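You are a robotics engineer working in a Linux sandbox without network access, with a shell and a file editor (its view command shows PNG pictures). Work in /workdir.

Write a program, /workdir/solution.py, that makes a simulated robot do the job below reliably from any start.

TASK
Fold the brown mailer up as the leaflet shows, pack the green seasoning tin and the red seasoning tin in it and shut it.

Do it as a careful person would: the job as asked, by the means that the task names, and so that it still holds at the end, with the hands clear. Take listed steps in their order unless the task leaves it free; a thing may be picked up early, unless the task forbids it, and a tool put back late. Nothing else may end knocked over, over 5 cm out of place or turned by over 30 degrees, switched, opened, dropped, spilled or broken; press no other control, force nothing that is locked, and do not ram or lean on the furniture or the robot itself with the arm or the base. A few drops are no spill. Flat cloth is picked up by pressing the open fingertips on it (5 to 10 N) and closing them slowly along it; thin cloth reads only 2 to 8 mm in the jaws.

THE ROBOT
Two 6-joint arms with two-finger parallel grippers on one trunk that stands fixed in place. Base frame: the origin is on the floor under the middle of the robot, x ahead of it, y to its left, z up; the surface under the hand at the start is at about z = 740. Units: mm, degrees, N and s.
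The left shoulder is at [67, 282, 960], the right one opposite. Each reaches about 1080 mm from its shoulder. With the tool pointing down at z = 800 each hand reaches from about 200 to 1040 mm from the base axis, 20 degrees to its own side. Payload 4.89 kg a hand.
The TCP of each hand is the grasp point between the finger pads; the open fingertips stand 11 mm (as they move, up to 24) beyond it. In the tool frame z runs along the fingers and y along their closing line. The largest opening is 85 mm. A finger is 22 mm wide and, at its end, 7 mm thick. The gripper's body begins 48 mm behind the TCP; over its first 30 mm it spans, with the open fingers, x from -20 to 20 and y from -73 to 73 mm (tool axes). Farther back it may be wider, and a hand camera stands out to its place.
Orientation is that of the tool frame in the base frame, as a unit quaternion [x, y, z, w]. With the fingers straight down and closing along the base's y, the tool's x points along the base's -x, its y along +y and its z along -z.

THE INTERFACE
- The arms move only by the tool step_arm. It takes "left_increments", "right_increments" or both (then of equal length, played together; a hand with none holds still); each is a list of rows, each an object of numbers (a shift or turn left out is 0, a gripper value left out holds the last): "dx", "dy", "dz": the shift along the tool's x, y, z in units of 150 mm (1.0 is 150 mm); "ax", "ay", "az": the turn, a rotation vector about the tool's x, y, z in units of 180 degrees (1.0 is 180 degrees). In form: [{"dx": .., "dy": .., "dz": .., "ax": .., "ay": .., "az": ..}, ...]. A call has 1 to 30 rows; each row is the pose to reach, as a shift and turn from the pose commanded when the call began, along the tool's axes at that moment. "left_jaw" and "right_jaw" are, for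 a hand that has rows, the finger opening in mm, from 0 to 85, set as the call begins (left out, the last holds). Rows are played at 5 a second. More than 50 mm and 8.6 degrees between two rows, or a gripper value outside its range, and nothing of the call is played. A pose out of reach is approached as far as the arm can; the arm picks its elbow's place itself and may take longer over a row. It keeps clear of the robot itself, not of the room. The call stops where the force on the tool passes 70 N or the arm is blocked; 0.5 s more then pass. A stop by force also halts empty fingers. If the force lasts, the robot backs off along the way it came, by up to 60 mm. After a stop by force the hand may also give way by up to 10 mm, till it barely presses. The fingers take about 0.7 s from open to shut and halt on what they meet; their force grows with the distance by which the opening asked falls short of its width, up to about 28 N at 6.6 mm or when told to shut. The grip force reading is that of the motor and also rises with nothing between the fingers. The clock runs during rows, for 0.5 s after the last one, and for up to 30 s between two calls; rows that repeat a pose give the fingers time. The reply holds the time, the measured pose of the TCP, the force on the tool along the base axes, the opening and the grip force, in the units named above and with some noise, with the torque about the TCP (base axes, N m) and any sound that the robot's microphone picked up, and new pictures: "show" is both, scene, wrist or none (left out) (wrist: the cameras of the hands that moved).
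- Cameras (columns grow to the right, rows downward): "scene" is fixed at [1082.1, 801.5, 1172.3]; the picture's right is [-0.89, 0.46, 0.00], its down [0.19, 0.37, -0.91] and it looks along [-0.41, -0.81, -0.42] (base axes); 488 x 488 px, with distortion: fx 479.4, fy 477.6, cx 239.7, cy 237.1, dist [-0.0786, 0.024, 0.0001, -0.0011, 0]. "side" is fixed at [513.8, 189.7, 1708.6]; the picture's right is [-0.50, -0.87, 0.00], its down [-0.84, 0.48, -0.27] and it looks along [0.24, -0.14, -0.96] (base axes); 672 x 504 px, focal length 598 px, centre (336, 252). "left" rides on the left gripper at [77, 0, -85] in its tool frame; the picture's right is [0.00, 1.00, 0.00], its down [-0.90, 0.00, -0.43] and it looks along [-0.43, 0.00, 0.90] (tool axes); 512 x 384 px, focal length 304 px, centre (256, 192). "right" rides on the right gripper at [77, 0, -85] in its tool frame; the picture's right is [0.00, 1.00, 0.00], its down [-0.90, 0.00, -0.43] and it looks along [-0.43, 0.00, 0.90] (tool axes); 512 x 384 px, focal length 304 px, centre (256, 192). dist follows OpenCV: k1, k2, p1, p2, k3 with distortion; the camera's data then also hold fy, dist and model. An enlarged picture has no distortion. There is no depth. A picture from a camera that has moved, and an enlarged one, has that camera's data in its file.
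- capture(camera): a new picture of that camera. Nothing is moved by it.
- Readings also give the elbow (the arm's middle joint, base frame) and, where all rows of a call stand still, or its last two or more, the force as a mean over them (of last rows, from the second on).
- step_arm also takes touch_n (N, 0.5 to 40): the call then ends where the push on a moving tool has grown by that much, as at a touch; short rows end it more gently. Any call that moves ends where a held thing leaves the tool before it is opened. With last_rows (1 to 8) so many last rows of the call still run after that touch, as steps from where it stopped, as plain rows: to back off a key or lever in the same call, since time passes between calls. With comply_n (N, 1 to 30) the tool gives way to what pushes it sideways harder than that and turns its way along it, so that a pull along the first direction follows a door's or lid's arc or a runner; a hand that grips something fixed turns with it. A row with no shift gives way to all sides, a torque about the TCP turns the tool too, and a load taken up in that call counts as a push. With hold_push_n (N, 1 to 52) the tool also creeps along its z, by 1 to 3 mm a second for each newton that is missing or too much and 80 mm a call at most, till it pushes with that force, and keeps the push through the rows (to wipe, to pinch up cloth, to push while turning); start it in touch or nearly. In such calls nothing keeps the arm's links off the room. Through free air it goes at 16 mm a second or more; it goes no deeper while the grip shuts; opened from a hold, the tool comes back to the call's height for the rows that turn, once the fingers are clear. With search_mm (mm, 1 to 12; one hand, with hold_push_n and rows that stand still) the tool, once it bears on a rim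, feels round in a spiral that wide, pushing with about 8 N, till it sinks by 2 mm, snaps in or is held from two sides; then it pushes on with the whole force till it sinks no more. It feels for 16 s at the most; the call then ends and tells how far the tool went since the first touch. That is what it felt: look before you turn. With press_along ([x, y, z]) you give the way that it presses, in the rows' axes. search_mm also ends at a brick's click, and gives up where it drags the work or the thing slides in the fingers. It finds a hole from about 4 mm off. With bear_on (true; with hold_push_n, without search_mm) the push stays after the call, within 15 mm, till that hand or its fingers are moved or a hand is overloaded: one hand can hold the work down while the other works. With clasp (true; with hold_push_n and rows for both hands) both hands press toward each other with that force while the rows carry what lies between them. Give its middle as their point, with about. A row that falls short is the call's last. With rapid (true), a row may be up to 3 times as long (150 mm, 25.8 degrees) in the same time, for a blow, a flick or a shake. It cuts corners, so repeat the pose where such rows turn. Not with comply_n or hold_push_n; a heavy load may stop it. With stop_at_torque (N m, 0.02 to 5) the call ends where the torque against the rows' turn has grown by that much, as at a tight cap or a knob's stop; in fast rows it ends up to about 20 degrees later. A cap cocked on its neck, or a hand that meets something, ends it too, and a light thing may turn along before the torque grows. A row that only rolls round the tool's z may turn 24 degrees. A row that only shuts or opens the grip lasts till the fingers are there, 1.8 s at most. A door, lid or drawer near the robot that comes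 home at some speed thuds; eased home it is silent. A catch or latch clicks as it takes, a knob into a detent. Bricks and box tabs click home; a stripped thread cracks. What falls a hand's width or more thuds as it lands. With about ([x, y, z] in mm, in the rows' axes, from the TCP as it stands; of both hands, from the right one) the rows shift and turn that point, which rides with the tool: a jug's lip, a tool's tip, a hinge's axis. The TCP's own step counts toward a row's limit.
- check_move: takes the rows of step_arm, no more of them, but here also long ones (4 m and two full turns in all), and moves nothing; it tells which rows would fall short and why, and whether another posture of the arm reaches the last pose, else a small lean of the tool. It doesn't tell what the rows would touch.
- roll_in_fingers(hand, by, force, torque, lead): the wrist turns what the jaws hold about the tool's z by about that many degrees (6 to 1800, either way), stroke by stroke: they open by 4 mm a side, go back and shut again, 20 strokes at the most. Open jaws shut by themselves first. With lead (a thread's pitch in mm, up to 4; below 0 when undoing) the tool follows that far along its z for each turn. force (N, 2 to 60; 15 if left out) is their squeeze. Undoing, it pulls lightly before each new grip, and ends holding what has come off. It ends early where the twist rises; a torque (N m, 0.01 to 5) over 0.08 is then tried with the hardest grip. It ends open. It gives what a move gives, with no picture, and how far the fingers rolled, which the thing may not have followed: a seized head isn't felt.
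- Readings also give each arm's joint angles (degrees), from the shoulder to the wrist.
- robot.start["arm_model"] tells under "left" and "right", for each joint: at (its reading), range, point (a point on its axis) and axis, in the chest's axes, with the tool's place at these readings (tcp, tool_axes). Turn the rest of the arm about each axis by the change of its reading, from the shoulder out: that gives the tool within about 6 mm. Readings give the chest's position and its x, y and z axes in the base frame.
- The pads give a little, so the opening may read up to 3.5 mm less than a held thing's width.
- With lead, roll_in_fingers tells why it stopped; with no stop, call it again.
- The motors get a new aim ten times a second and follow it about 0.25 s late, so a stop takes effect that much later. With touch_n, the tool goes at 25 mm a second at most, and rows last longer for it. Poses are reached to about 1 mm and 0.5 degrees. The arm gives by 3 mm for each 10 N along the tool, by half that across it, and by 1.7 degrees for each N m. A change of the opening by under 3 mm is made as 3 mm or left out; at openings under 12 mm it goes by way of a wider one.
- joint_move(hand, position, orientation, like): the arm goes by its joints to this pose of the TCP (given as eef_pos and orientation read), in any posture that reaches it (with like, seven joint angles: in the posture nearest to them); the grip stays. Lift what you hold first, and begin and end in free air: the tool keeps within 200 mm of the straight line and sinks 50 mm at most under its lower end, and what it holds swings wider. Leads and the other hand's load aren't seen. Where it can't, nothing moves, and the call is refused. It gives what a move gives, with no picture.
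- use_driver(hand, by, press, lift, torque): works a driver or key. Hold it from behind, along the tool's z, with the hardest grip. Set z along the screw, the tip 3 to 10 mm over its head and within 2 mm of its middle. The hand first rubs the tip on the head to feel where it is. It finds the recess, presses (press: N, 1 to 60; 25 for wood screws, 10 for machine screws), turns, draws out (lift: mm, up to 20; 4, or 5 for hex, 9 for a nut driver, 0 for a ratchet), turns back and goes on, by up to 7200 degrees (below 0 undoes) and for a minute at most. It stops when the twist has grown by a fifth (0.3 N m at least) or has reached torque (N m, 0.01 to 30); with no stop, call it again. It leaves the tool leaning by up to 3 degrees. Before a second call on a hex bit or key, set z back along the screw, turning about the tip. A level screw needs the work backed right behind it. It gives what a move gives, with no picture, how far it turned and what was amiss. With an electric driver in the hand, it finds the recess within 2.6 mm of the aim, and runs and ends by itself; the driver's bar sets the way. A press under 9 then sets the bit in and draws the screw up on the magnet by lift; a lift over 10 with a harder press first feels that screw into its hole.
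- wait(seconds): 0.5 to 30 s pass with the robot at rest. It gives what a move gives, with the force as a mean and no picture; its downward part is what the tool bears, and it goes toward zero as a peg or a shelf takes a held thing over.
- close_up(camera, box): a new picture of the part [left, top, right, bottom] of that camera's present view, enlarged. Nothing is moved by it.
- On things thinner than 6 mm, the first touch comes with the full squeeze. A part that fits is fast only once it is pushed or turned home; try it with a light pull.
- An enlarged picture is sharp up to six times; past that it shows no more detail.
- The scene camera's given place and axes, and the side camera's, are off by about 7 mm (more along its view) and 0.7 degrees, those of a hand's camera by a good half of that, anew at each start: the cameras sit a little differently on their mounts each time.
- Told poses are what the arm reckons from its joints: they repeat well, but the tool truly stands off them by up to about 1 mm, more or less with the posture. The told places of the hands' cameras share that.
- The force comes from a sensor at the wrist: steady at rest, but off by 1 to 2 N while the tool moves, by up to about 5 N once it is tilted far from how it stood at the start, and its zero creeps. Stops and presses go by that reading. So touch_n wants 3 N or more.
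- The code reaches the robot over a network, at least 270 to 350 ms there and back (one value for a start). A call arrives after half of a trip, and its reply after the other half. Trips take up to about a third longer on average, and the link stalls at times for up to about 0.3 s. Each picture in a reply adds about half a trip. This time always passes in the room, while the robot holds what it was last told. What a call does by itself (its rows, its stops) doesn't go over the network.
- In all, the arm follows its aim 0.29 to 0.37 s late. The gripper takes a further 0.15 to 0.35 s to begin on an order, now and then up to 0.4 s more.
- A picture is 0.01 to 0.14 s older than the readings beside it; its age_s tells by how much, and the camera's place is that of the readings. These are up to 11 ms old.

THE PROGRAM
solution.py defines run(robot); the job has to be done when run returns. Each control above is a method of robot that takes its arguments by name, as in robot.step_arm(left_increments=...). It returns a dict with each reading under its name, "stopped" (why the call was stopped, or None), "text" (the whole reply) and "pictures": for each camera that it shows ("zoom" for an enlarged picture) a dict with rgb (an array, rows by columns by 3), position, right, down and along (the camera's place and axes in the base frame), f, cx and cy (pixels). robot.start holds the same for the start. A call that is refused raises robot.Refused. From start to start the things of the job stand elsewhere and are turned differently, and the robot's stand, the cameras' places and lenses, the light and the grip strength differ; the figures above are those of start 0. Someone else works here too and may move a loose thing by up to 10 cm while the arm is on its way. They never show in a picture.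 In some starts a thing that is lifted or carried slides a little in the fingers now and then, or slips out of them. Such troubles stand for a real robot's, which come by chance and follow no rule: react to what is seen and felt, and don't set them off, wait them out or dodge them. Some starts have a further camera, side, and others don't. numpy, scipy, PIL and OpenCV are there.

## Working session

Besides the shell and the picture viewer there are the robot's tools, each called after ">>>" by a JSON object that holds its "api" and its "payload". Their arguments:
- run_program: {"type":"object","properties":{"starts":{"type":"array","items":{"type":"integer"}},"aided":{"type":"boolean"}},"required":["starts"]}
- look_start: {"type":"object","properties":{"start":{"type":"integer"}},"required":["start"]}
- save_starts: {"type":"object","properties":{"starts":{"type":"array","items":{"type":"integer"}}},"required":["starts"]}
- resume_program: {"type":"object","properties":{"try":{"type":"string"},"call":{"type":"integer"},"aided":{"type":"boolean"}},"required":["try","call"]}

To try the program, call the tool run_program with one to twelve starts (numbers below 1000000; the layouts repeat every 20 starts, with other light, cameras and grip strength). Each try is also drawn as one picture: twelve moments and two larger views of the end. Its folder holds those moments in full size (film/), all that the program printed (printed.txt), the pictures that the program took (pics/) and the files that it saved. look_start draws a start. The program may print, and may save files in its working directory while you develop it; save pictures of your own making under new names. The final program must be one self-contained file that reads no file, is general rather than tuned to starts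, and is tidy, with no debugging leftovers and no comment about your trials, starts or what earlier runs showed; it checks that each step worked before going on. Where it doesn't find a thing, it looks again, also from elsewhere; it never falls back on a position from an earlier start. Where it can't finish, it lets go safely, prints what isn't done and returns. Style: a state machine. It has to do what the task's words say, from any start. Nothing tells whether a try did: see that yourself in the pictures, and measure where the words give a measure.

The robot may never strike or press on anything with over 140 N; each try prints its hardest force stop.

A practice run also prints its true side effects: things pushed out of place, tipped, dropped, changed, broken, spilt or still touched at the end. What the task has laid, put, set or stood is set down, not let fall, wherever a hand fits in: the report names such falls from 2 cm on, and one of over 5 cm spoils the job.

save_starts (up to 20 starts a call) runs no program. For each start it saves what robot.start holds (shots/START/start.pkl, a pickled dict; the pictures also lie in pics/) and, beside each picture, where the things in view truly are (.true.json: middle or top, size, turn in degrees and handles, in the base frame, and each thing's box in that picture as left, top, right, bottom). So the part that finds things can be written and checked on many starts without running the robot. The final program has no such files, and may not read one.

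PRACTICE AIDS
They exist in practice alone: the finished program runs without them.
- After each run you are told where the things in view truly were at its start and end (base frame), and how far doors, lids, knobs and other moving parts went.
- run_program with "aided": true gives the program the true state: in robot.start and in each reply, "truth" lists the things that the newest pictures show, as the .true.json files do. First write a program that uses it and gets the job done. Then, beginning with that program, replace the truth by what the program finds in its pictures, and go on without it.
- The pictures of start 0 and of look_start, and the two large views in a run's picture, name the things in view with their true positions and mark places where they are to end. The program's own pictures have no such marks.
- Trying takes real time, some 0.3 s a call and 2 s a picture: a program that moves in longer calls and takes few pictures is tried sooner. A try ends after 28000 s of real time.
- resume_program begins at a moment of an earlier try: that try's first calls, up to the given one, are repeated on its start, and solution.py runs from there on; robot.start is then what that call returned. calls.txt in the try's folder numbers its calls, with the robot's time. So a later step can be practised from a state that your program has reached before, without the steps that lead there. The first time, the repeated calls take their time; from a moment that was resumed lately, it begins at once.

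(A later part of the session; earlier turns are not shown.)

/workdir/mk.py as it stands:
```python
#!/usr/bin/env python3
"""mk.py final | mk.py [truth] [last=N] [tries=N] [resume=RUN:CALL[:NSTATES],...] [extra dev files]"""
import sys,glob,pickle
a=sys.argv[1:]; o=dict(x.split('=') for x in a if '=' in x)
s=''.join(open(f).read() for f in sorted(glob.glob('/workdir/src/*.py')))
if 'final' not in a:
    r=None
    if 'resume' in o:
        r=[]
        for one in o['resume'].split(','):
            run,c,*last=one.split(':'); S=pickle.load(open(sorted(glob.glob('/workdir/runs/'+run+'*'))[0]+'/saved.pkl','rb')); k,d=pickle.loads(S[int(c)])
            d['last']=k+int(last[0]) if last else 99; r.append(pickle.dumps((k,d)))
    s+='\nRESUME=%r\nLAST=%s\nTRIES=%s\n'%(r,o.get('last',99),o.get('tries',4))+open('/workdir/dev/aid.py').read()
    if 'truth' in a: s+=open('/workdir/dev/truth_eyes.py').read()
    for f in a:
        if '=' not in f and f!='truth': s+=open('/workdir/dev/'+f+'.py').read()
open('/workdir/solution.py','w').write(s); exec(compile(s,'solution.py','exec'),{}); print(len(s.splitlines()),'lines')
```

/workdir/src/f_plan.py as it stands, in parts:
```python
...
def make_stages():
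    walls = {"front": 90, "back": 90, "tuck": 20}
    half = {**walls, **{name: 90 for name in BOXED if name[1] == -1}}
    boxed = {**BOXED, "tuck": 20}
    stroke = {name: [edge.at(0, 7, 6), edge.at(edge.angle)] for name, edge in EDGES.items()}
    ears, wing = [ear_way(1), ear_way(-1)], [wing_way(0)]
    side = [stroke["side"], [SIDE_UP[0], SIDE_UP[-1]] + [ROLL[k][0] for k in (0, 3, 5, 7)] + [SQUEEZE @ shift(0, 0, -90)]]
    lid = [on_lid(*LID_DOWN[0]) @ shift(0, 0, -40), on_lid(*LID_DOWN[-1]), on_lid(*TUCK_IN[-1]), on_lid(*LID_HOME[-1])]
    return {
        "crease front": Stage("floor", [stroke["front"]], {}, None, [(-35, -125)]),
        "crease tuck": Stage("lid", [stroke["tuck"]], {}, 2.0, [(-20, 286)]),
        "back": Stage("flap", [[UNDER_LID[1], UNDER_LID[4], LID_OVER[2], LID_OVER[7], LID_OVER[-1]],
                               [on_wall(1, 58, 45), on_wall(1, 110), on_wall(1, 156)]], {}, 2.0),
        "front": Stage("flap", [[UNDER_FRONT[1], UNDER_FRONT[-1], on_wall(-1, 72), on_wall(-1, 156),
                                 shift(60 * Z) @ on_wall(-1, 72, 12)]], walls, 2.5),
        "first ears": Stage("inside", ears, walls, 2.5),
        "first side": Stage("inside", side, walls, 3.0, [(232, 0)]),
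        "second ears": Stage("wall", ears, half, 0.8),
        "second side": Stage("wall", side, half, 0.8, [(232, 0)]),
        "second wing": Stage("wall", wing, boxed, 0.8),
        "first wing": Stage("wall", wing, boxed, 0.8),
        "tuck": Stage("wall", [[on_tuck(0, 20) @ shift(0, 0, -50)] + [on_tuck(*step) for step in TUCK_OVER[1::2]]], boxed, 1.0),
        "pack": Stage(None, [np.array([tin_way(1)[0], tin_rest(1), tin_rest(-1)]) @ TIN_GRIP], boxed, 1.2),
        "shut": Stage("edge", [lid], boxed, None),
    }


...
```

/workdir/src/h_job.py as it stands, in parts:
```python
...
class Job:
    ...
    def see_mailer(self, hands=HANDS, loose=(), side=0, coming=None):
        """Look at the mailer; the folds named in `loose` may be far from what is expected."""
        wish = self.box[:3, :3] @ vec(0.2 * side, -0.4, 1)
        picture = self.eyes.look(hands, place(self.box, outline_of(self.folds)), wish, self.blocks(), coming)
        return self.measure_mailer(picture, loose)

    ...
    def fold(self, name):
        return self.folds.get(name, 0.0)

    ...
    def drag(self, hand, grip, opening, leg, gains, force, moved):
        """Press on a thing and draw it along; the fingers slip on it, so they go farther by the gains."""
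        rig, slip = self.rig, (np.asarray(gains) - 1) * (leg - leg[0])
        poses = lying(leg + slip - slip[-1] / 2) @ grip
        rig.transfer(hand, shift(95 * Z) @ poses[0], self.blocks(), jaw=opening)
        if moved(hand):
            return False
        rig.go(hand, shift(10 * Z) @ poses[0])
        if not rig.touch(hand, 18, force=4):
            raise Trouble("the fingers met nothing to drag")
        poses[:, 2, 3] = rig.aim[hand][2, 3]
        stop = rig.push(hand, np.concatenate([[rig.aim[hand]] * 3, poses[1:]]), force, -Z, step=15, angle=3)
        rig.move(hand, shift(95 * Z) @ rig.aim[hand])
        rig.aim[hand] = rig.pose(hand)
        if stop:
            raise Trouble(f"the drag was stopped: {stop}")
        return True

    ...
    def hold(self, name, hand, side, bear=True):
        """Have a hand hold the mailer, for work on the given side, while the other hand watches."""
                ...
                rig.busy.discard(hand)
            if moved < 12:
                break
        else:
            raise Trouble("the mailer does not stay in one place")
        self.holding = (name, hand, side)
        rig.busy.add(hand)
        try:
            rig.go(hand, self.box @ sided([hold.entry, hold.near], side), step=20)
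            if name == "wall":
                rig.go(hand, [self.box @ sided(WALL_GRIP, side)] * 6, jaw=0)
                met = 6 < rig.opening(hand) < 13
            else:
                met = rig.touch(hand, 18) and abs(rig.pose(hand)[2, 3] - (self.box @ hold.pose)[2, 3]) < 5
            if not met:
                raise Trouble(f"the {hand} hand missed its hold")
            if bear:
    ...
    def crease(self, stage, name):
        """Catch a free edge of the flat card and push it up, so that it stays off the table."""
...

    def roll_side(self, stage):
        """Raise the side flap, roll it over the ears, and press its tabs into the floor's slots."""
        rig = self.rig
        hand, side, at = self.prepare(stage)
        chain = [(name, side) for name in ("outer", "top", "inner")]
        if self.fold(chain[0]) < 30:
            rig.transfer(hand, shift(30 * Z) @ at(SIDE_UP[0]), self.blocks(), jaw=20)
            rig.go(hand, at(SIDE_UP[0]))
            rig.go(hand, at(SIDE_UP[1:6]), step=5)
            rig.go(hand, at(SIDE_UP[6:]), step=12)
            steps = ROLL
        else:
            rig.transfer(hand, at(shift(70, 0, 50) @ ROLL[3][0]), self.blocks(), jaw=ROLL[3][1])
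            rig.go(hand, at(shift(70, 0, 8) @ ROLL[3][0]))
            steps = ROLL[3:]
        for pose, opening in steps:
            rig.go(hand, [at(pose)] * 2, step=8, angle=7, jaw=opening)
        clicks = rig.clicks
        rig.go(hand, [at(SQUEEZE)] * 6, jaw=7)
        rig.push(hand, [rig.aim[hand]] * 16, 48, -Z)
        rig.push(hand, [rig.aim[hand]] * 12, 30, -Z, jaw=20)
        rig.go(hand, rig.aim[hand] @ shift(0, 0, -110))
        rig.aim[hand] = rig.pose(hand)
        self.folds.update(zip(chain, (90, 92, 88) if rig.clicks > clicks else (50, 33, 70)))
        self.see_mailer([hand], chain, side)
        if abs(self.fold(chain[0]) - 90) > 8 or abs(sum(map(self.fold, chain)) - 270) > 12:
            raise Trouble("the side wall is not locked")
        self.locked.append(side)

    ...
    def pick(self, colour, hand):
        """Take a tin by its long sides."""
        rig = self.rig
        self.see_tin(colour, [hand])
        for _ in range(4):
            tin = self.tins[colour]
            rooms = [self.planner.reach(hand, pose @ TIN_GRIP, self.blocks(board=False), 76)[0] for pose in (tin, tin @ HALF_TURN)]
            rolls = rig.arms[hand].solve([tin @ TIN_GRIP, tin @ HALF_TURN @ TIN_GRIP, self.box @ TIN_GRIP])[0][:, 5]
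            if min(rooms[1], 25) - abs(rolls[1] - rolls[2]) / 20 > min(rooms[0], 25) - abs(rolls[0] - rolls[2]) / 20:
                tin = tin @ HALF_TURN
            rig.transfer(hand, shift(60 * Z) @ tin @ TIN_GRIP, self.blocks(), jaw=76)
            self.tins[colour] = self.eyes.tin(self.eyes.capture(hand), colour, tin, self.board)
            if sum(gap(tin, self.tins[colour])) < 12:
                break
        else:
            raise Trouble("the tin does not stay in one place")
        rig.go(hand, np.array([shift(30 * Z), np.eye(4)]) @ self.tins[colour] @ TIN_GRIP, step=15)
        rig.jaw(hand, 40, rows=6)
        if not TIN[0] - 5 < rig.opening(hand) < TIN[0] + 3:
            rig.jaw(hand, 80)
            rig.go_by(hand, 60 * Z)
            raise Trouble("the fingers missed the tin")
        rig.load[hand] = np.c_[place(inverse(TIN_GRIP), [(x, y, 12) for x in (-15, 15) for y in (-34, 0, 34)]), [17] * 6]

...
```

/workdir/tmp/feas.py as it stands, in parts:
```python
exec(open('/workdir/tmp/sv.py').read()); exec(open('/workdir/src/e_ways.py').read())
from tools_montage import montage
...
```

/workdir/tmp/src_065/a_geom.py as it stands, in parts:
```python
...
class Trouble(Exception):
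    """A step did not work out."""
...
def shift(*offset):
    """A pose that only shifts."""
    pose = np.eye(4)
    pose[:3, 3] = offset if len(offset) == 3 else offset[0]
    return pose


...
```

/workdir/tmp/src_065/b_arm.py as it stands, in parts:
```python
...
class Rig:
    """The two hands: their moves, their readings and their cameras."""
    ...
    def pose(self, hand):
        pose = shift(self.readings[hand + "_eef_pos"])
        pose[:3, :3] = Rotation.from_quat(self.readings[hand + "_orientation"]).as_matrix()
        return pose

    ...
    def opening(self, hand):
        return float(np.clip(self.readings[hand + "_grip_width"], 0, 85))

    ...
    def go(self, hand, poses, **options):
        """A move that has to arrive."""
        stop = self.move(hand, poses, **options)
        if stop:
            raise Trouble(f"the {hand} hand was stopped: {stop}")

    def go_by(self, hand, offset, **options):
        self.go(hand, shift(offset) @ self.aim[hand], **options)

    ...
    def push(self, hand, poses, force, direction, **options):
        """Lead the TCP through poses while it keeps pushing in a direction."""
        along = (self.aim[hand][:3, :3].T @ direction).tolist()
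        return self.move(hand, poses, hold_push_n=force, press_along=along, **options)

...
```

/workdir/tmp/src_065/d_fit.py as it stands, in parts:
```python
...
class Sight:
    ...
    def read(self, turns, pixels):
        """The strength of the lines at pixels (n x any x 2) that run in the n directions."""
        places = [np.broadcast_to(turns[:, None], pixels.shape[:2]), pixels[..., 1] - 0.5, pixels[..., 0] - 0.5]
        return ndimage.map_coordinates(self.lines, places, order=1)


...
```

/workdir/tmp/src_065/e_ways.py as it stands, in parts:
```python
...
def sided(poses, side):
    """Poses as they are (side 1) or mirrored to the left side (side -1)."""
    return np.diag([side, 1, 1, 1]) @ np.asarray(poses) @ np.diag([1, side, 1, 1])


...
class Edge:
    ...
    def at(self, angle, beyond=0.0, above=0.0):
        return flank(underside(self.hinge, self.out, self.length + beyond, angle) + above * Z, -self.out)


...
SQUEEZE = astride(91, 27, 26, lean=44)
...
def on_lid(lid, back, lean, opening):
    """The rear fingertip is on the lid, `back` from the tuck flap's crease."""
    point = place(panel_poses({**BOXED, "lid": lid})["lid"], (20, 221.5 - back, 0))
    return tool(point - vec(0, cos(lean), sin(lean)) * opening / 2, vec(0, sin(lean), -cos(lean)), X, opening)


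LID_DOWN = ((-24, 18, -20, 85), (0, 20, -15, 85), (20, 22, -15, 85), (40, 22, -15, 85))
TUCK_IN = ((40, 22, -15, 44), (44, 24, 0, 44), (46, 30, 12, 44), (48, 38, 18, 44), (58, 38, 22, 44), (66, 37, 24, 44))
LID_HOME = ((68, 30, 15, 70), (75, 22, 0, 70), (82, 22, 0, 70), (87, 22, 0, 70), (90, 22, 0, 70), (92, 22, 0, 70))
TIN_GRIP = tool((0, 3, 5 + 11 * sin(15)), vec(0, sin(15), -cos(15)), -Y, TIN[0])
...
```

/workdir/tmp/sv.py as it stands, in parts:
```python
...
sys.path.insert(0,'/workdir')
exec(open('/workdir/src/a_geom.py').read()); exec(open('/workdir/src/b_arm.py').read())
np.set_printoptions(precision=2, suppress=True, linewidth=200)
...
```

>>> {"api": "resume_program", "payload": {"try": "065_start3", "call": 575, "aided": true}}

```text
start 3: the program ran to its end; ended at 1736 s after 30 calls; force stops 0; side effects: tin board was pushed out of place; gift box right side is still touched; gift box right roll is still touched; picture: runs/068_start3/film.png
truly, at the start (base frame, mm): brown mailer middle [361.0, 694.0, 741.0], turned -97.0 degrees; seasoning tin middle [381.0, 298.0, 756.0], turned 31.0 degrees; brown mailer inside top [365.0, 693.0, 743.0], turned -97.0 degrees; seasoning tin middle [330.0, 384.0, 756.0], turned 31.0 degrees; brown mailer left front ear middle [291.0, 817.0, 741.0], turned to -0.0 degrees (shut 90.0, open 0.0); brown mailer left inner wall middle [384.0, 887.0, 741.0], turned to 0.0 degrees (shut 90.0, open 0.0); brown mailer left wall top middle [380.0, 853.0, 741.0], turned to 0.0 degrees (shut 90.0, open 0.0); brown mailer left outer wall middle [376.0, 818.0, 741.0], turned to -0.0 degrees (shut 90.0, open 0.0); brown mailer front wall middle [276.0, 704.0, 741.0], turned to 0.0 degrees (shut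 90.0, open 0.0); brown mailer left back ear middle [458.0, 797.0, 741.0], turned to 0.0 degrees (shut 90.0, open 0.0); brown mailer right front ear middle [263.0, 591.0, 741.0], turned to -0.0 degrees (shut 90.0, open 0.0); brown mailer back wall middle [446.0, 684.0, 741.0], turned to -0.0 degrees (shut 90.0, open 0.0); prep board middle [356.0, 341.0, 743.0], turned 31.0 degrees
truly, at the end (base frame, mm): brown mailer middle [512.0, 194.0, 741.0], turned -120.0 degrees; seasoning tin middle [497.0, 158.0, 752.0], turned 150.0 degrees; brown mailer inside top [515.0, 192.0, 743.0], turned -120.0 degrees; seasoning tin middle [533.0, 222.0, 752.0], turned 150.0 degrees; brown mailer right wall top middle [468.0, 116.0, 804.0], turned to 93.5 degrees (shut 90.0, open 0.0); brown mailer right lid wing middle [473.0, 123.0, 780.0], turned to 93.2 degrees (shut 90.0, open 0.0); brown mailer right outer wall middle [466.0, 113.0, 773.0], turned to 90.4 degrees (shut 90.0, open 0.0); brown mailer right inner wall middle [470.0, 119.0, 773.0], turned to 85.8 degrees (shut 90.0, open 0.0); brown mailer right back ear middle [493.0, 101.0, 771.0], turned to 90.0 degrees (shut 90.0, open 0.0); brown mailer lid middle [512.0, 194.0, 803.0], turned to 90.4 degrees (shut 90.0, open 0.0); brown mailer tuck flap middle [467.0, 219.0, 774.0], turned to 89.2 degrees (shut 90.0, open 0.0); brown mailer front wall middle [465.0, 221.0, 773.0], turned to 89.4 degrees (shut 90.0, open 0.0); brown mailer back wall middle [558.0, 168.0, 773.0], turned to 91.0 degrees (shut 90.0, open 0.0); brown mailer left wall top middle [556.0, 272.0, 804.0], turned to 93.3 degrees (shut 90.0, open 0.0); brown mailer left lid wing middle [552.0, 262.0, 780.0], turned to 98.1 degrees (shut 90.0, open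 0.0); brown mailer left inner wall middle [555.0, 269.0, 773.0], turned to 86.0 degrees (shut 90.0, open 0.0)
truly, parts that move: brown mailer left front ear turns from 90 (shut) to 0 (open) degrees: -0 at the start, -27.8 to 155 on the way, 89.5 at the end; brown mailer left inner wall turns from 90 (shut) to 0 (open) degrees: 0 at the start, 0 to 134 on the way, 86 at the end; brown mailer left wall top turns from 90 (shut) to 0 (open) degrees: 0 at the start, 0 to 94.9 on the way, 93.3 at the end; brown mailer left outer wall turns from 90 (shut) to 0 (open) degrees: -0 at the start, -0.1 to 90.5 on the way, 89.6 at the end; brown mailer front wall turns from 90 (shut) to 0 (open) degrees: 0 at the start, 0 to 148.4 on the way, 89.4 at the end; brown mailer left back ear turns from 90 (shut) to 0 (open) degrees: 0 at the start, -37.5 to 156.9 on the way, 89.5 at the end; brown mailer right front ear turns from 90 (shut) to 0 (open) degrees: -0 at the start, -27.8 to 160.5 on the way, 90 at the end; brown mailer back wall turns from 90 (shut) to 0 (open) degrees: -0 at the start, -0 to 150.4 on the way, 91 at the end
  #605 2163s 512,194,-119 fr=89 ba=91 li=90 fe-=90 be-=90 o-=90 t-=93 i-=86 w-=98 fe+=90 be+=90 o+=90 t+=94 tu=89 i+=86 w+=93
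```

```bash
cd /workdir && rm -f trace.txt; cut -c1-150 runs/067_start2/trace.txt; echo; tail -19 runs/068_start3/trace.txt | cut -c1-130; sed -n 590,606p runs/065_start3/calls.txt | tr '\n' ';'
```

```text
    318 r [1. 0. 0.] w20.0 [239.   0.  35.] fr=89 ba=89 tu=20 fe-=-13 be-=-14 fe+=90 be+=91 t+=15 i+=3 [ 603.  -26. -133.]  
    319 r [ 1.  0. -0.] w20.0 [241.   0.  35.]  [ 603.  -26. -133.]  
    320 r [2. 0. 0.] w20.0 [241.   0.   5.]  [ 603.  -26. -133.]  
    321 r [ 2.  1. -1.] w20.0 [198.  -4.  38.] o+=13 t+=31 i+=11 [ 603.  -26. -133.]  
    322 r [3. 1. 0.] w20.0 [122. -13.  91.] o+=67 t+=29 tab 99.6 127.8 [ 603.  -26. -133.]  
    323 r [ 3. -0.  1.] w20.0 [114. -10.  92.] o+=77 t+=23 i+=7 tab 87.1 130.9 [ 603.  -26. -133.]  
    324 r [ 4.  1. -0.] w19.6 [89. -8. 87.] o+=90 t+=27 tab 52.3 122.6 [ 603.  -26. -133.]  
    325 r [ 4. -0.  2.] w59.6 [92. -3. 76.] t+=41 i+=13 tab 36.4 107.1 [ 603.  -26. -133.]  
    326 r [ 3. -0.  2.] w59.6 [69.  1. 66.] t+=64 tab 24.0 80.6 [ 603.  -26. -133.]  
    327 r [3. 0. 2.] w60.0 [68.  5. 59.] t+=78 tab 22.1 63.5 [ 603.  -26. -133.]  
    328 r [ 2. -0.  2.] w50.0 [70. 11. 48.] t+=99 tab 26.9 39.3 [ 603.  -26. -133.]  
    329 r [ 0. -1.  2.] w37.6 [76. 19. 37.] i+=38 tab 43.1 15.9 [ 603.  -26. -133.]  stopped in row 3 (right hand): the held thing left the tool; the 
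    330 r [1. 1. 2.] w37.6 [76. 19. 37.]  tab 43.4 15.6 [ 603.  -26. -133.]  
    331 r [ 5. -2.  8.] w28.0 [81. 25. 29.] i+=56 tab 59.4 5.2 [ 603.  -26. -133.]  
    332 r [-7. -2.  7.] w18.0 [86. 25. 30.] be+=89 t+=80 i+=88 tab 73.9 3.3 [ 602.  -27. -133.]  
    333 r [ 1. -0. 49.] w18.0 [86. 25. 22.] t+=77 i+=94 tab 76.0 3.2 [ 602.  -27. -133.]  
    334 r [-2. -2. 30.] w19.6 [86. 24. 20.]  tab 76.0 3.2 [ 602.  -27. -133.]  
    335 r [ 2.  1. -1.] w19.6 [ 91. -45.  88.]  tab 76.4 3.3 [ 600.  -26. -135.]  
    336 r [ 1. -0. -0.] w19.6 [-36.  -6. 311.]  tab 76.4 3.3 [ 600.  -26. -135.]  

    585 r [ 2. -2. 29.] w54.0 [96. -4. 62.]  [ 512.  194. -120.]  
    587 l [ 0.  1. -0.] w85.0 [-20.  74. 199.]  [ 512.  194. -120.]  
    588 l [0. 2. 0.] w85.0 [-20.  58. 156.]  [ 512.  194. -120.]  
    589 l [1. 5. 1.] w85.0 [-20. -39. 141.] li=37 [ 512.  194. -120.]  
    590 l [1. 2. 0.] w44.1 [-19. -19. 135.]  [ 512.  194. -120.]  
    591 l [-0.  3.  2.] w44.4 [-20. -23. 125.] li=41 tu=81 [ 512.  194. -120.]  
    592 l [1. 1. 2.] w44.4 [-20. -21. 114.] li=44 tu=100 [ 512.  194. -120.]  
    593 l [1. 0. 4.] w44.7 [-20. -16. 104.] tu=114 [ 512.  194. -120.]  
    594 l [-0.  1.  4.] w45.9 [-21. -22.  95.] li=54 tu=110 [ 512.  194. -120.]  
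    595 l [1. 5. 3.] w45.6 [-20. -27.  86.] li=62 tu=106 [ 512.  194. -120.]  
    596 l [0. 5. 3.] w71.1 [-20. -48.  86.] li=64 [ 512.  194. -120.]  
    597 l [0. 3. 1.] w70.8 [-20. -61.  89.] li=72 tu=103 [ 512.  194. -120.]  
    598 l [1. 3. 2.] w70.5 [-20. -63.  79.] li=80 tu=99 [ 512.  194. -120.]  
    599 l [-1.  2.  3.] w70.5 [-20. -63.  71.] li=85 tu=94 [ 512.  194. -120.]  
    600 l [-1.  2.  3.] w70.5 [-20. -63.  67.] li=88 tu=92 [ 512.  194. -120.]  
    601 l [-1.  3.  2.] w70.5 [-20. -63.  64.] li=90 tu=89 [ 512.  194. -120.]  
    602 r [ 2. -1. 29.] w54.0 [96. -5. 62.]  [ 512.  194. -120.]  
    603 l [ 0.  2. -1.] w70.5 [-20. -64. 143.]  [ 512.  194. -120.]  
    604 l [-0.  1.  0.] w70.5 [ -9. -17. 171.]  [ 512.  194. -120.]  
590 1698.0 s step_arm;591 1699.8 s step_arm;592 1701.7 s step_arm;593 1703.3 s step_arm;594 1705.2 s step_arm;595 1706.8 s step_arm;596 1708.6 s step_arm;597 1710.5 s step_arm;598 1712.1 s step_arm;599 1713.7 s step_arm;600 1715.2 s step_arm;601 1716.6 s step_arm;602 1729.6 s wait;603 1732.2 s step_arm;604 1735.4 s step_arm;605 1735.8 s capture;606 1739.3 s step_arm;
```

```bash
cd /workdir
python3 - <<'EOF'
s=open('src/b_arm.py').read()
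s=s.replace('''    def go_by(self, hand, offset, **options):''','''    def ease(self, hand, poses, force=12.0):
        """A slow move that has to arrive without meeting anything."""
        self.go(hand, poses, step=10, touch_n=force)

    def go_by(self, hand, offset, **options):''')
open('src/b_arm.py','w').write(s)
s=open('src/h_job.py').read()
s=s.replace("        rig.go(hand, shift(10 * Z) @ poses[0])\n","        rig.ease(hand, shift(10 * Z) @ poses[0])\n")
s=s.replace("rig.go(hand, self.box @ sided([hold.entry, hold.near], side), step=20)","rig.ease(hand, self.box @ sided([hold.entry, hold.near], side))")
s=s.replace("rig.go(hand, np.array([shift(30 * Z), np.eye(4)]) @ self.tins[colour] @ TIN_GRIP, step=15)","rig.ease(hand, np.array([shift(30 * Z), np.eye(4)]) @ self.tins[colour] @ TIN_GRIP)")
a=s.index("        clicks = rig.clicks\n"); b=s.index("        self.locked.append(side)")
s=s[:a]+'''        squeezed = self.squeeze_side(hand, at)
        if squeezed:
            rig.push(hand, [rig.aim[hand]] * 16, 48, -Z)
            rig.push(hand, [rig.aim[hand]] * 12, 30, -Z, jaw=20)
        rig.go(hand, rig.aim[hand] @ shift(0, 0, -110))
        rig.aim[hand] = rig.pose(hand)
        self.folds.update(zip(chain, (90, 93, 86) if squeezed else (89, 76, 95)))
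        self.see_mailer([hand], chain, side)
        if not squeezed or abs(self.fold(chain[0]) - 90) > 8 or abs(sum(map(self.fold, chain)) - 270) > 12:
            raise Trouble("the side wall is not locked")
'''+s[b:]
s=s.replace('''    def roll_side(self, stage):''','''    def squeeze_side(self, hand, at):
        """Pinch the double wall shut, which brings its tabs over the slots. Tells whether it did.

        The tabs may jam on the floor on their way; lifting in the grip frees them.
        """
        rig = self.rig
        for _ in range(3):
            rig.go(hand, [at(SQUEEZE)] * 6, jaw=7)
            if rig.opening(hand) > 12:
                rig.go(hand, [at(shift(10 * Z) @ SQUEEZE)] * 4, step=2)
            if rig.opening(hand) < 12:
                return True
            rig.go(hand, [rig.aim[hand]] * 3 + [at(SQUEEZE)], step=4, jaw=28)
        return False

    def roll_side(self, stage):''')
open('src/h_job.py','w').write(s)
s=open('src/e_ways.py').read()
s=s.replace("TUCK_IN = ((40, 22, -15, 44), (44, 24, 0, 44), (46, 30, 12, 44), (48, 38, 18, 44), (58, 38, 22, 44), (66, 37, 24, 44))",
"TUCK_IN = ((40, 22, -15, 44), (44, 24, 0, 44), (46, 30, 12, 44), (48, 38, 18, 44), (55, 39, 22, 44), (61, 40, 27, 44),\n           (68, 40, 29, 44), (68, 34, 18, 44))")
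open('src/e_ways.py','w').write(s)
s=open('src/f_plan.py').read()
s=s.replace("on_lid(*TUCK_IN[-1])","on_lid(*TUCK_IN[-2])")
open('src/f_plan.py','w').write(s)
EOF
./mk.py truth tries=1 resume=065_start6:233:1,065_start1:386:1,065_start2:317:1,065_start3:575:1 trace
```

```text
2098 lines
```

>>> {"api": "resume_program", "payload": {"try": "065_start2", "call": 317, "aided": true}}

```text
start 2: the program ran to its end; ended at 964 s after 28 calls; force stops 0; side effects: tin board was pushed out of place; gift box is still touched; picture: runs/069_start2/film.png
truly, at the start (base frame, mm): brown mailer middle [793.0, 154.0, 741.0], turned -136.0 degrees; seasoning tin middle [683.0, -209.0, 756.0], turned 17.0 degrees; brown mailer inside top [796.0, 151.0, 743.0], turned -136.0 degrees; seasoning tin middle [654.0, -113.0, 756.0], turned 17.0 degrees; brown mailer left front ear middle [816.0, 294.0, 741.0], turned to -0.0 degrees (shut 90.0, open 0.0); prep board middle [669.0, -161.0, 743.0], turned 17.0 degrees; brown mailer front wall middle [734.0, 216.0, 741.0], turned to 0.0 degrees (shut 90.0, open 0.0); brown mailer left outer wall middle [883.0, 241.0, 741.0], turned to -0.0 degrees (shut 90.0, open 0.0); brown mailer left wall top middle [908.0, 265.0, 741.0], turned to 0.0 degrees (shut 90.0, open 0.0); brown mailer left inner wall middle [933.0, 289.0, 741.0], turned to 0.0 degrees (shut 90.0, open 0.0); brown mailer right front ear middle [653.0, 136.0, 741.0], turned to -0.0 degrees (shut 90.0, open 0.0); brown mailer right inner wall middle [653.0, 20.0, 741.0], turned to 0.0 degrees (shut 90.0, open 0.0); brown mailer left back ear middle [933.0, 173.0, 741.0], turned to 0.0 degrees (shut 90.0, open 0.0); brown mailer right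 outer wall middle [703.0, 67.0, 741.0], turned to -0.0 degrees (shut 90.0, open 0.0); brown mailer right wall top middle [678.0, 43.0, 741.0], turned to 0.0 degrees (shut 90.0, open 0.0); brown mailer back wall middle [852.0, 93.0, 741.0], turned to -0.0 degrees (shut 90.0, open 0.0)
truly, at the end (base frame, mm): brown mailer middle [603.0, -26.0, 741.0], turned -133.0 degrees; seasoning tin middle [850.0, -528.0, 756.0], turned 18.0 degrees; brown mailer inside top [605.0, -29.0, 743.0], turned -133.0 degrees; seasoning tin middle [820.0, -432.0, 756.0], turned 18.0 degrees; brown mailer front wall middle [563.0, 11.0, 773.0], turned to 88.9 degrees (shut 90.0, open 0.0); brown mailer left outer wall middle [688.0, 65.0, 742.0], turned to 0.1 degrees (shut 90.0, open 0.0); brown mailer left front ear middle [637.0, 97.0, 771.0], turned to -13.1 degrees (shut 90.0, open 0.0); brown mailer back wall middle [642.0, -64.0, 773.0], turned to 88.9 degrees (shut 90.0, open 0.0); brown mailer left back ear middle [724.0, 15.0, 771.0], turned to -13.9 degrees (shut 90.0, open 0.0); brown mailer left wall top middle [712.0, 90.0, 742.0], turned to 0.0 degrees (shut 90.0, open 0.0); brown mailer left lid wing middle [715.0, 12.0, 857.0], turned to 0.0 degrees (shut 90.0, open 0.0); brown mailer lid middle [643.0, -64.0, 857.0], turned to 0.6 degrees (shut 90.0, open 0.0); brown mailer left inner wall middle [736.0, 115.0, 742.0], turned to -0.0 degrees (shut 90.0, open 0.0); brown mailer right inner wall middle [543.0, -89.0, 773.0], turned to 86.3 degrees (shut 90.0, open 0.0); brown mailer right front ear middle [518.0, -70.0, 772.0], turned to 89.5 degrees (shut 90.0, open 0.0); brown mailer right outer wall middle [538.0, -94.0, 773.0], turned to 89.6 degrees (shut 90.0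, open 0.0)
truly, parts that move: brown mailer left front ear turns from 90 (shut) to 0 (open) degrees: -0 at the start, -13.1 to -0 on the way, -13.1 at the end; brown mailer front wall turns from 90 (shut) to 0 (open) degrees: 0 at the start, 0 to 88.9 on the way, 88.9 at the end; brown mailer left outer wall turns from 90 (shut) to 0 (open) degrees: -0 at the start, -0 to 0.2 on the way, 0.1 at the end; brown mailer left wall top turns from 90 (shut) to 0 (open) degrees: 0 at the start, 0 to 0 on the way, 0 at the end; brown mailer left inner wall turns from 90 (shut) to 0 (open) degrees: 0 at the start, 0 to 0 on the way, -0 at the end; brown mailer right front ear turns from 90 (shut) to 0 (open) degrees: -0 at the start, -0 to 90.2 on the way, 89.5 at the end; brown mailer right inner wall turns from 90 (shut) to 0 (open) degrees: 0 at the start, 0 to 109.2 on the way, 86.3 at the end; brown mailer left back ear turns from 90 (shut) to 0 (open) degrees: 0 at the start, -14 to 0 on the way, -13.9 at the end
  #345 98s 603,-26,-133 fr=89 ba=89 fe-=-13 be-=-14 fe+=90 be+=90 o+=90 t+=93 i+=86 tu=20
```

>>> {"api": "resume_program", "payload": {"try": "065_start3", "call": 575, "aided": true}}

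```text
start 3: the program ran to its end; ended at 1742 s after 34 calls; force stops 0; side effects: tin board was pushed out of place; gift box right side is still touched; gift box right roll is still touched; picture: runs/070_start3/film.png
truly, at the start (base frame, mm): brown mailer middle [361.0, 694.0, 741.0], turned -97.0 degrees; seasoning tin middle [381.0, 298.0, 756.0], turned 31.0 degrees; brown mailer inside top [365.0, 693.0, 743.0], turned -97.0 degrees; seasoning tin middle [330.0, 384.0, 756.0], turned 31.0 degrees; brown mailer left front ear middle [291.0, 817.0, 741.0], turned to -0.0 degrees (shut 90.0, open 0.0); brown mailer left inner wall middle [384.0, 887.0, 741.0], turned to 0.0 degrees (shut 90.0, open 0.0); brown mailer left wall top middle [380.0, 853.0, 741.0], turned to 0.0 degrees (shut 90.0, open 0.0); brown mailer left outer wall middle [376.0, 818.0, 741.0], turned to -0.0 degrees (shut 90.0, open 0.0); brown mailer front wall middle [276.0, 704.0, 741.0], turned to 0.0 degrees (shut 90.0, open 0.0); brown mailer left back ear middle [458.0, 797.0, 741.0], turned to 0.0 degrees (shut 90.0, open 0.0); brown mailer right front ear middle [263.0, 591.0, 741.0], turned to -0.0 degrees (shut 90.0, open 0.0); brown mailer back wall middle [446.0, 684.0, 741.0], turned to -0.0 degrees (shut 90.0, open 0.0); prep board middle [356.0, 341.0, 743.0], turned 31.0 degrees
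truly, at the end (base frame, mm): brown mailer middle [512.0, 194.0, 741.0], turned -120.0 degrees; seasoning tin middle [497.0, 158.0, 752.0], turned 150.0 degrees; brown mailer inside top [515.0, 192.0, 743.0], turned -120.0 degrees; seasoning tin middle [533.0, 222.0, 752.0], turned 150.0 degrees; brown mailer right wall top middle [468.0, 116.0, 804.0], turned to 93.5 degrees (shut 90.0, open 0.0); brown mailer right lid wing middle [473.0, 123.0, 780.0], turned to 93.2 degrees (shut 90.0, open 0.0); brown mailer right outer wall middle [466.0, 113.0, 773.0], turned to 90.4 degrees (shut 90.0, open 0.0); brown mailer right inner wall middle [470.0, 119.0, 773.0], turned to 85.8 degrees (shut 90.0, open 0.0); brown mailer lid middle [512.0, 194.0, 803.0], turned to 90.4 degrees (shut 90.0, open 0.0); brown mailer tuck flap middle [467.0, 219.0, 774.0], turned to 89.2 degrees (shut 90.0, open 0.0); brown mailer front wall middle [465.0, 221.0, 773.0], turned to 89.3 degrees (shut 90.0, open 0.0); brown mailer back wall middle [558.0, 168.0, 773.0], turned to 91.0 degrees (shut 90.0, open 0.0); brown mailer left wall top middle [556.0, 272.0, 804.0], turned to 93.3 degrees (shut 90.0, open 0.0); brown mailer left lid wing middle [552.0, 262.0, 780.0], turned to 98.0 degrees (shut 90.0, open 0.0); brown mailer left inner wall middle [555.0, 269.0, 773.0], turned to 86.1 degrees (shut 90.0, open 0.0); brown mailer left front ear middle [530.0, 287.0, 772.0], turned to 89.5 degrees (shut 90.0, open 0.0)
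truly, parts that move: brown mailer left front ear turns from 90 (shut) to 0 (open) degrees: -0 at the start, -0 to 89.5 on the way, 89.5 at the end; brown mailer left inner wall turns from 90 (shut) to 0 (open) degrees: 0 at the start, 0 to 86.1 on the way, 86.1 at the end; brown mailer left wall top turns from 90 (shut) to 0 (open) degrees: 0 at the start, 0 to 93.3 on the way, 93.3 at the end; brown mailer left outer wall turns from 90 (shut) to 0 (open) degrees: -0 at the start, -0 to 89.6 on the way, 89.6 at the end; brown mailer front wall turns from 90 (shut) to 0 (open) degrees: 0 at the start, 0 to 89.9 on the way, 89.3 at the end; brown mailer left back ear turns from 90 (shut) to 0 (open) degrees: 0 at the start, 0 to 0 on the way, 0 at the end; brown mailer right front ear turns from 90 (shut) to 0 (open) degrees: -0 at the start, -0 to -0 on the way, -0 at the end; brown mailer back wall turns from 90 (shut) to 0 (open) degrees: -0 at the start, -0 to 91.2 on the way, 91 at the end
  #609 113s 512,194,-119 fr=89 ba=91 li=90 fe-=90 be-=90 o-=90 t-=93 i-=86 w-=98 fe+=90 be+=90 o+=90 t+=94 tu=89 i+=86 w+=93
```

>>> {"api": "resume_program", "payload": {"try": "065_start6", "call": 233, "aided": true}}

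```text
start 6: the program ran to its end; ended at 716 s after 22 calls; force stops 0; side effects: tin board was pushed out of place; gift box is still touched; picture: runs/071_start6/film.png
truly, at the start (base frame, mm): brown mailer middle [388.0, 637.0, 741.0], turned -77.0 degrees; seasoning tin middle [518.0, 251.0, 756.0], turned 1.0 degrees; brown mailer inside top [392.0, 638.0, 743.0], turned -77.0 degrees; seasoning tin middle [516.0, 351.0, 756.0], turned 1.0 degrees; brown mailer left inner wall middle [344.0, 826.0, 741.0], turned to 0.0 degrees (shut 90.0, open 0.0); brown mailer left wall top middle [352.0, 792.0, 741.0], turned to 0.0 degrees (shut 90.0, open 0.0); brown mailer left front ear middle [281.0, 728.0, 741.0], turned to -0.0 degrees (shut 90.0, open 0.0); brown mailer left outer wall middle [360.0, 758.0, 741.0], turned to -0.0 degrees (shut 90.0, open 0.0); prep board middle [517.0, 301.0, 743.0], turned 1.0 degrees; brown mailer left back ear middle [444.0, 767.0, 741.0], turned to 0.0 degrees (shut 90.0, open 0.0); brown mailer front wall middle [305.0, 617.0, 741.0], turned to 0.0 degrees (shut 90.0, open 0.0)
truly, at the end (base frame, mm): brown mailer middle [482.0, 283.0, 741.0], turned -74.0 degrees; seasoning tin middle [844.0, 175.0, 756.0], turned 1.0 degrees; brown mailer inside top [486.0, 285.0, 743.0], turned -74.0 degrees; seasoning tin middle [842.0, 275.0, 756.0], turned 1.0 degrees; brown mailer front wall middle [430.0, 269.0, 773.0], turned to 89.7 degrees (shut 90.0, open 0.0); brown mailer left outer wall middle [448.0, 404.0, 742.0], turned to 0.1 degrees (shut 90.0, open 0.0); brown mailer left front ear middle [393.0, 375.0, 772.0], turned to -16.7 degrees (shut 90.0, open 0.0); brown mailer back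 wall middle [535.0, 299.0, 773.0], turned to 88.1 degrees (shut 90.0, open 0.0); brown mailer left back ear middle [512.0, 409.0, 771.0], turned to -19.4 degrees (shut 90.0, open 0.0); brown mailer left wall top middle [439.0, 437.0, 742.0], turned to 0.0 degrees (shut 90.0, open 0.0); brown mailer left lid wing middle [507.0, 400.0, 857.0], turned to 0.0 degrees (shut 90.0, open 0.0); brown mailer lid middle [536.0, 299.0, 857.0], turned to 2.1 degrees (shut 90.0, open 0.0); brown mailer left inner wall middle [429.0, 470.0, 742.0], turned to -0.0 degrees (shut 90.0, open 0.0); brown mailer right inner wall middle [506.0, 200.0, 773.0], turned to 88.2 degrees (shut 90.0, open 0.0); brown mailer right outer wall middle [508.0, 194.0, 773.0], turned to 89.6 degrees (shut 90.0, open 0.0); brown mailer right wall top middle [507.0, 197.0, 804.0], turned to 91.2 degrees (shut 90.0, open 0.0)
truly, parts that move: brown mailer left inner wall turns from 90 (shut) to 0 (open) degrees: 0 at the start, 0 to 0 on the way, -0 at the end; brown mailer left wall top turns from 90 (shut) to 0 (open) degrees: 0 at the start, 0 to 0 on the way, 0 at the end; brown mailer left front ear turns from 90 (shut) to 0 (open) degrees: -0 at the start, -34.4 to 0.1 on the way, -16.7 at the end; brown mailer left outer wall turns from 90 (shut) to 0 (open) degrees: -0 at the start, -0 to 0.1 on the way, 0.1 at the end; brown mailer left back ear turns from 90 (shut) to 0 (open) degrees: 0 at the start, -39.4 to 0.1 on the way, -19.4 at the end; brown mailer front wall turns from 90 (shut) to 0 (open) degrees: 0 at the start, 0 to 150 on the way, 89.7 at the end; brown mailer back wall turns from 90 (shut) to 0 (open) degrees: -0 at the start, -0 to 150.9 on the way, 88.1 at the end; brown mailer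 right back ear turns from 90 (shut) to 0 (open) degrees: 0 at the start, -39.4 to 157.5 on the way, 89.5 at the end
  #255 737s 482,283,-74 fr=90 ba=88 fe-=-17 be-=-19 fe+=90 be+=90 o+=90 t+=91 tu=19 i+=88
```

```bash
cd /workdir && rm -f trace.txt; tail -n +14 runs/069_start2/trace.txt | cut -c1-130; echo; tail -18 runs/070_start3/trace.txt | head -15 | cut -c1-62; echo; head -9 runs/071_start6/trace.txt | cut -c1-150
```

```text
    331 r [ 3. -2.  7.] w28.4 [81. 25. 29.] i+=56 tab 59.2 5.3 [ 603.  -26. -133.]  
    332 r [5. 0. 4.] w20.0 [86. 25. 30.] be+=89 t+=87 i+=79 tab 70.3 3.4 [ 602.  -27. -133.]  stopped in row 5 (right hand): the h
    333 r [-3. -3.  9.] w20.0 [86. 25. 30.]  tab 71.0 3.3 [ 602.  -27. -133.]  
    334 r [ 4. -1. -6.] w9.6 [90. 25. 34.] t+=71 i+=109 tab 86.8 2.7 [ 603.  -27. -133.]  
    335 r [ 3. -2. -1.] w9.6 [91. 25. 21.] t+=86 i+=94 tab 86.9 0.9 [ 603.  -27. -133.] ['heard: click, click'] stopped in row 5 (
    336 r [ 5. -3.  0.] w9.6 [90. 25. 20.] t+=94 i+=86 tab 86.9 0.0 [ 603.  -27. -133.]  stopped in row 7 (right hand): the held t
    337 r [ 7. -2. -0.] w9.6 [90. 26. 21.]  tab 86.9 0.0 [ 603.  -27. -133.]  stopped in row 7 (right hand): the held thing left t
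    338 r [ 6. -3.  1.] w9.6 [90. 26. 20.]  tab 86.9 -0.0 [ 603.  -27. -133.]  stopped in row 8 (right hand): the held thing left 
    339 r [ 6. -3.  1.] w9.6 [89. 25. 20.]  tab 86.9 -0.0 [ 603.  -27. -133.]  stopped in row 8 (right hand): the held thing left 
    340 r [ 6. -3.  2.] w9.6 [89. 25. 20.]  tab 86.9 -0.0 [ 603.  -27. -133.]  stopped in row 8 (right hand): the held thing left 
    341 r [ 7.  1. 30.] w20.0 [87. 25. 19.]  tab 86.3 0.0 [ 603.  -27. -133.]  
    342 r [ 2.  0. -0.] w20.0 [ 90. -49.  86.]  tab 85.7 0.2 [ 603.  -26. -133.]  
    343 r [ 2.  0. -0.] w20.0 [-30. -32. 304.]  tab 85.7 0.2 [ 603.  -26. -133.]  

    591 l [0. 2. 2.] w44.4 [-20. -18. 135.]  [ 512.  194. -120
    592 l [-1.  3.  1.] w44.4 [-20. -23. 125.] li=41 tu=81 [ 5
    593 l [0. 1. 3.] w44.4 [-20. -21. 114.] li=43 tu=100 [ 512
    594 l [-1.  0.  3.] w44.7 [-20. -15. 105.] tu=114 [ 512.  
    595 l [1. 1. 5.] w45.9 [-20. -20.  98.] li=50 [ 512.  194.
    596 l [0. 1. 4.] w45.6 [-20. -22.  89.] li=57 [ 512.  194.
    597 l [-0.  2.  3.] w45.9 [-20. -25.  82.] li=63 tu=111 [ 
    598 l [0. 4. 1.] w44.7 [-21. -31.  87.] tu=106 [ 512.  194
    599 l [-0.  3.  2.] w44.4 [-21. -31.  87.]  [ 512.  194. -
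    600 l [0. 5. 2.] w71.1 [-20. -48.  86.]  [ 512.  194. -120
    601 l [-0.  4.  1.] w71.1 [-20. -60.  88.] li=72 tu=103 [ 
    602 l [-0.  2.  2.] w70.8 [-20. -63.  78.] li=80 tu=98 [ 5
    603 l [-1.  3.  3.] w71.1 [-20. -63.  71.] li=85 tu=95 [ 5
    604 l [-2.  3.  2.] w70.8 [-20. -63.  67.] li=88 tu=92 [ 5
    605 l [-1.  2.  2.] w70.8 [-20. -64.  64.] li=90 tu=89 [ 5

    234 r [ 1. -0.  1.] w20.0 [240.   2.  35.] fr=90 ba=91 li=3 tu=19 fe-=-17 be-=-19 fe+=92 be+=94 i+=20 [482. 284. -74.]  
    235 r [ 0. -1. -0.] w20.0 [241.   0.  35.]  [482. 284. -74.]  
    236 r [0. 0. 0.] w20.0 [241.   0.   5.]  [482. 284. -74.]  
    237 r [ 2. -0.  0.] w20.0 [198.  -4.  38.] o+=12 t+=9 i+=38 [482. 284. -74.]  
    238 r [ 1. -1.  2.] w20.0 [122. -14.  90.] ba=85 o+=70 t+=7 i+=31 tab 97.2 128.2 [483. 285. -74.]  
    239 r [2. 0. 1.] w20.0 [114. -12.  93.] o+=78 t+=4 i+=27 tab 85.1 130.2 [483. 285. -74.]  
    240 r [ 2. -0.  1.] w20.0 [90. -9. 88.] o+=90 t+=8 i+=32 tab 50.1 119.9 [483. 285. -74.]  
    241 r [1. 0. 3.] w59.9 [92. -4. 77.] t+=13 i+=45 tab 36.7 104.6 [483. 284. -74.]  
    242 r [2. 0. 2.] w59.9 [69.  1. 67.] t+=28 i+=54 tab 26.1 79.4 [483. 284. -74.]  
```

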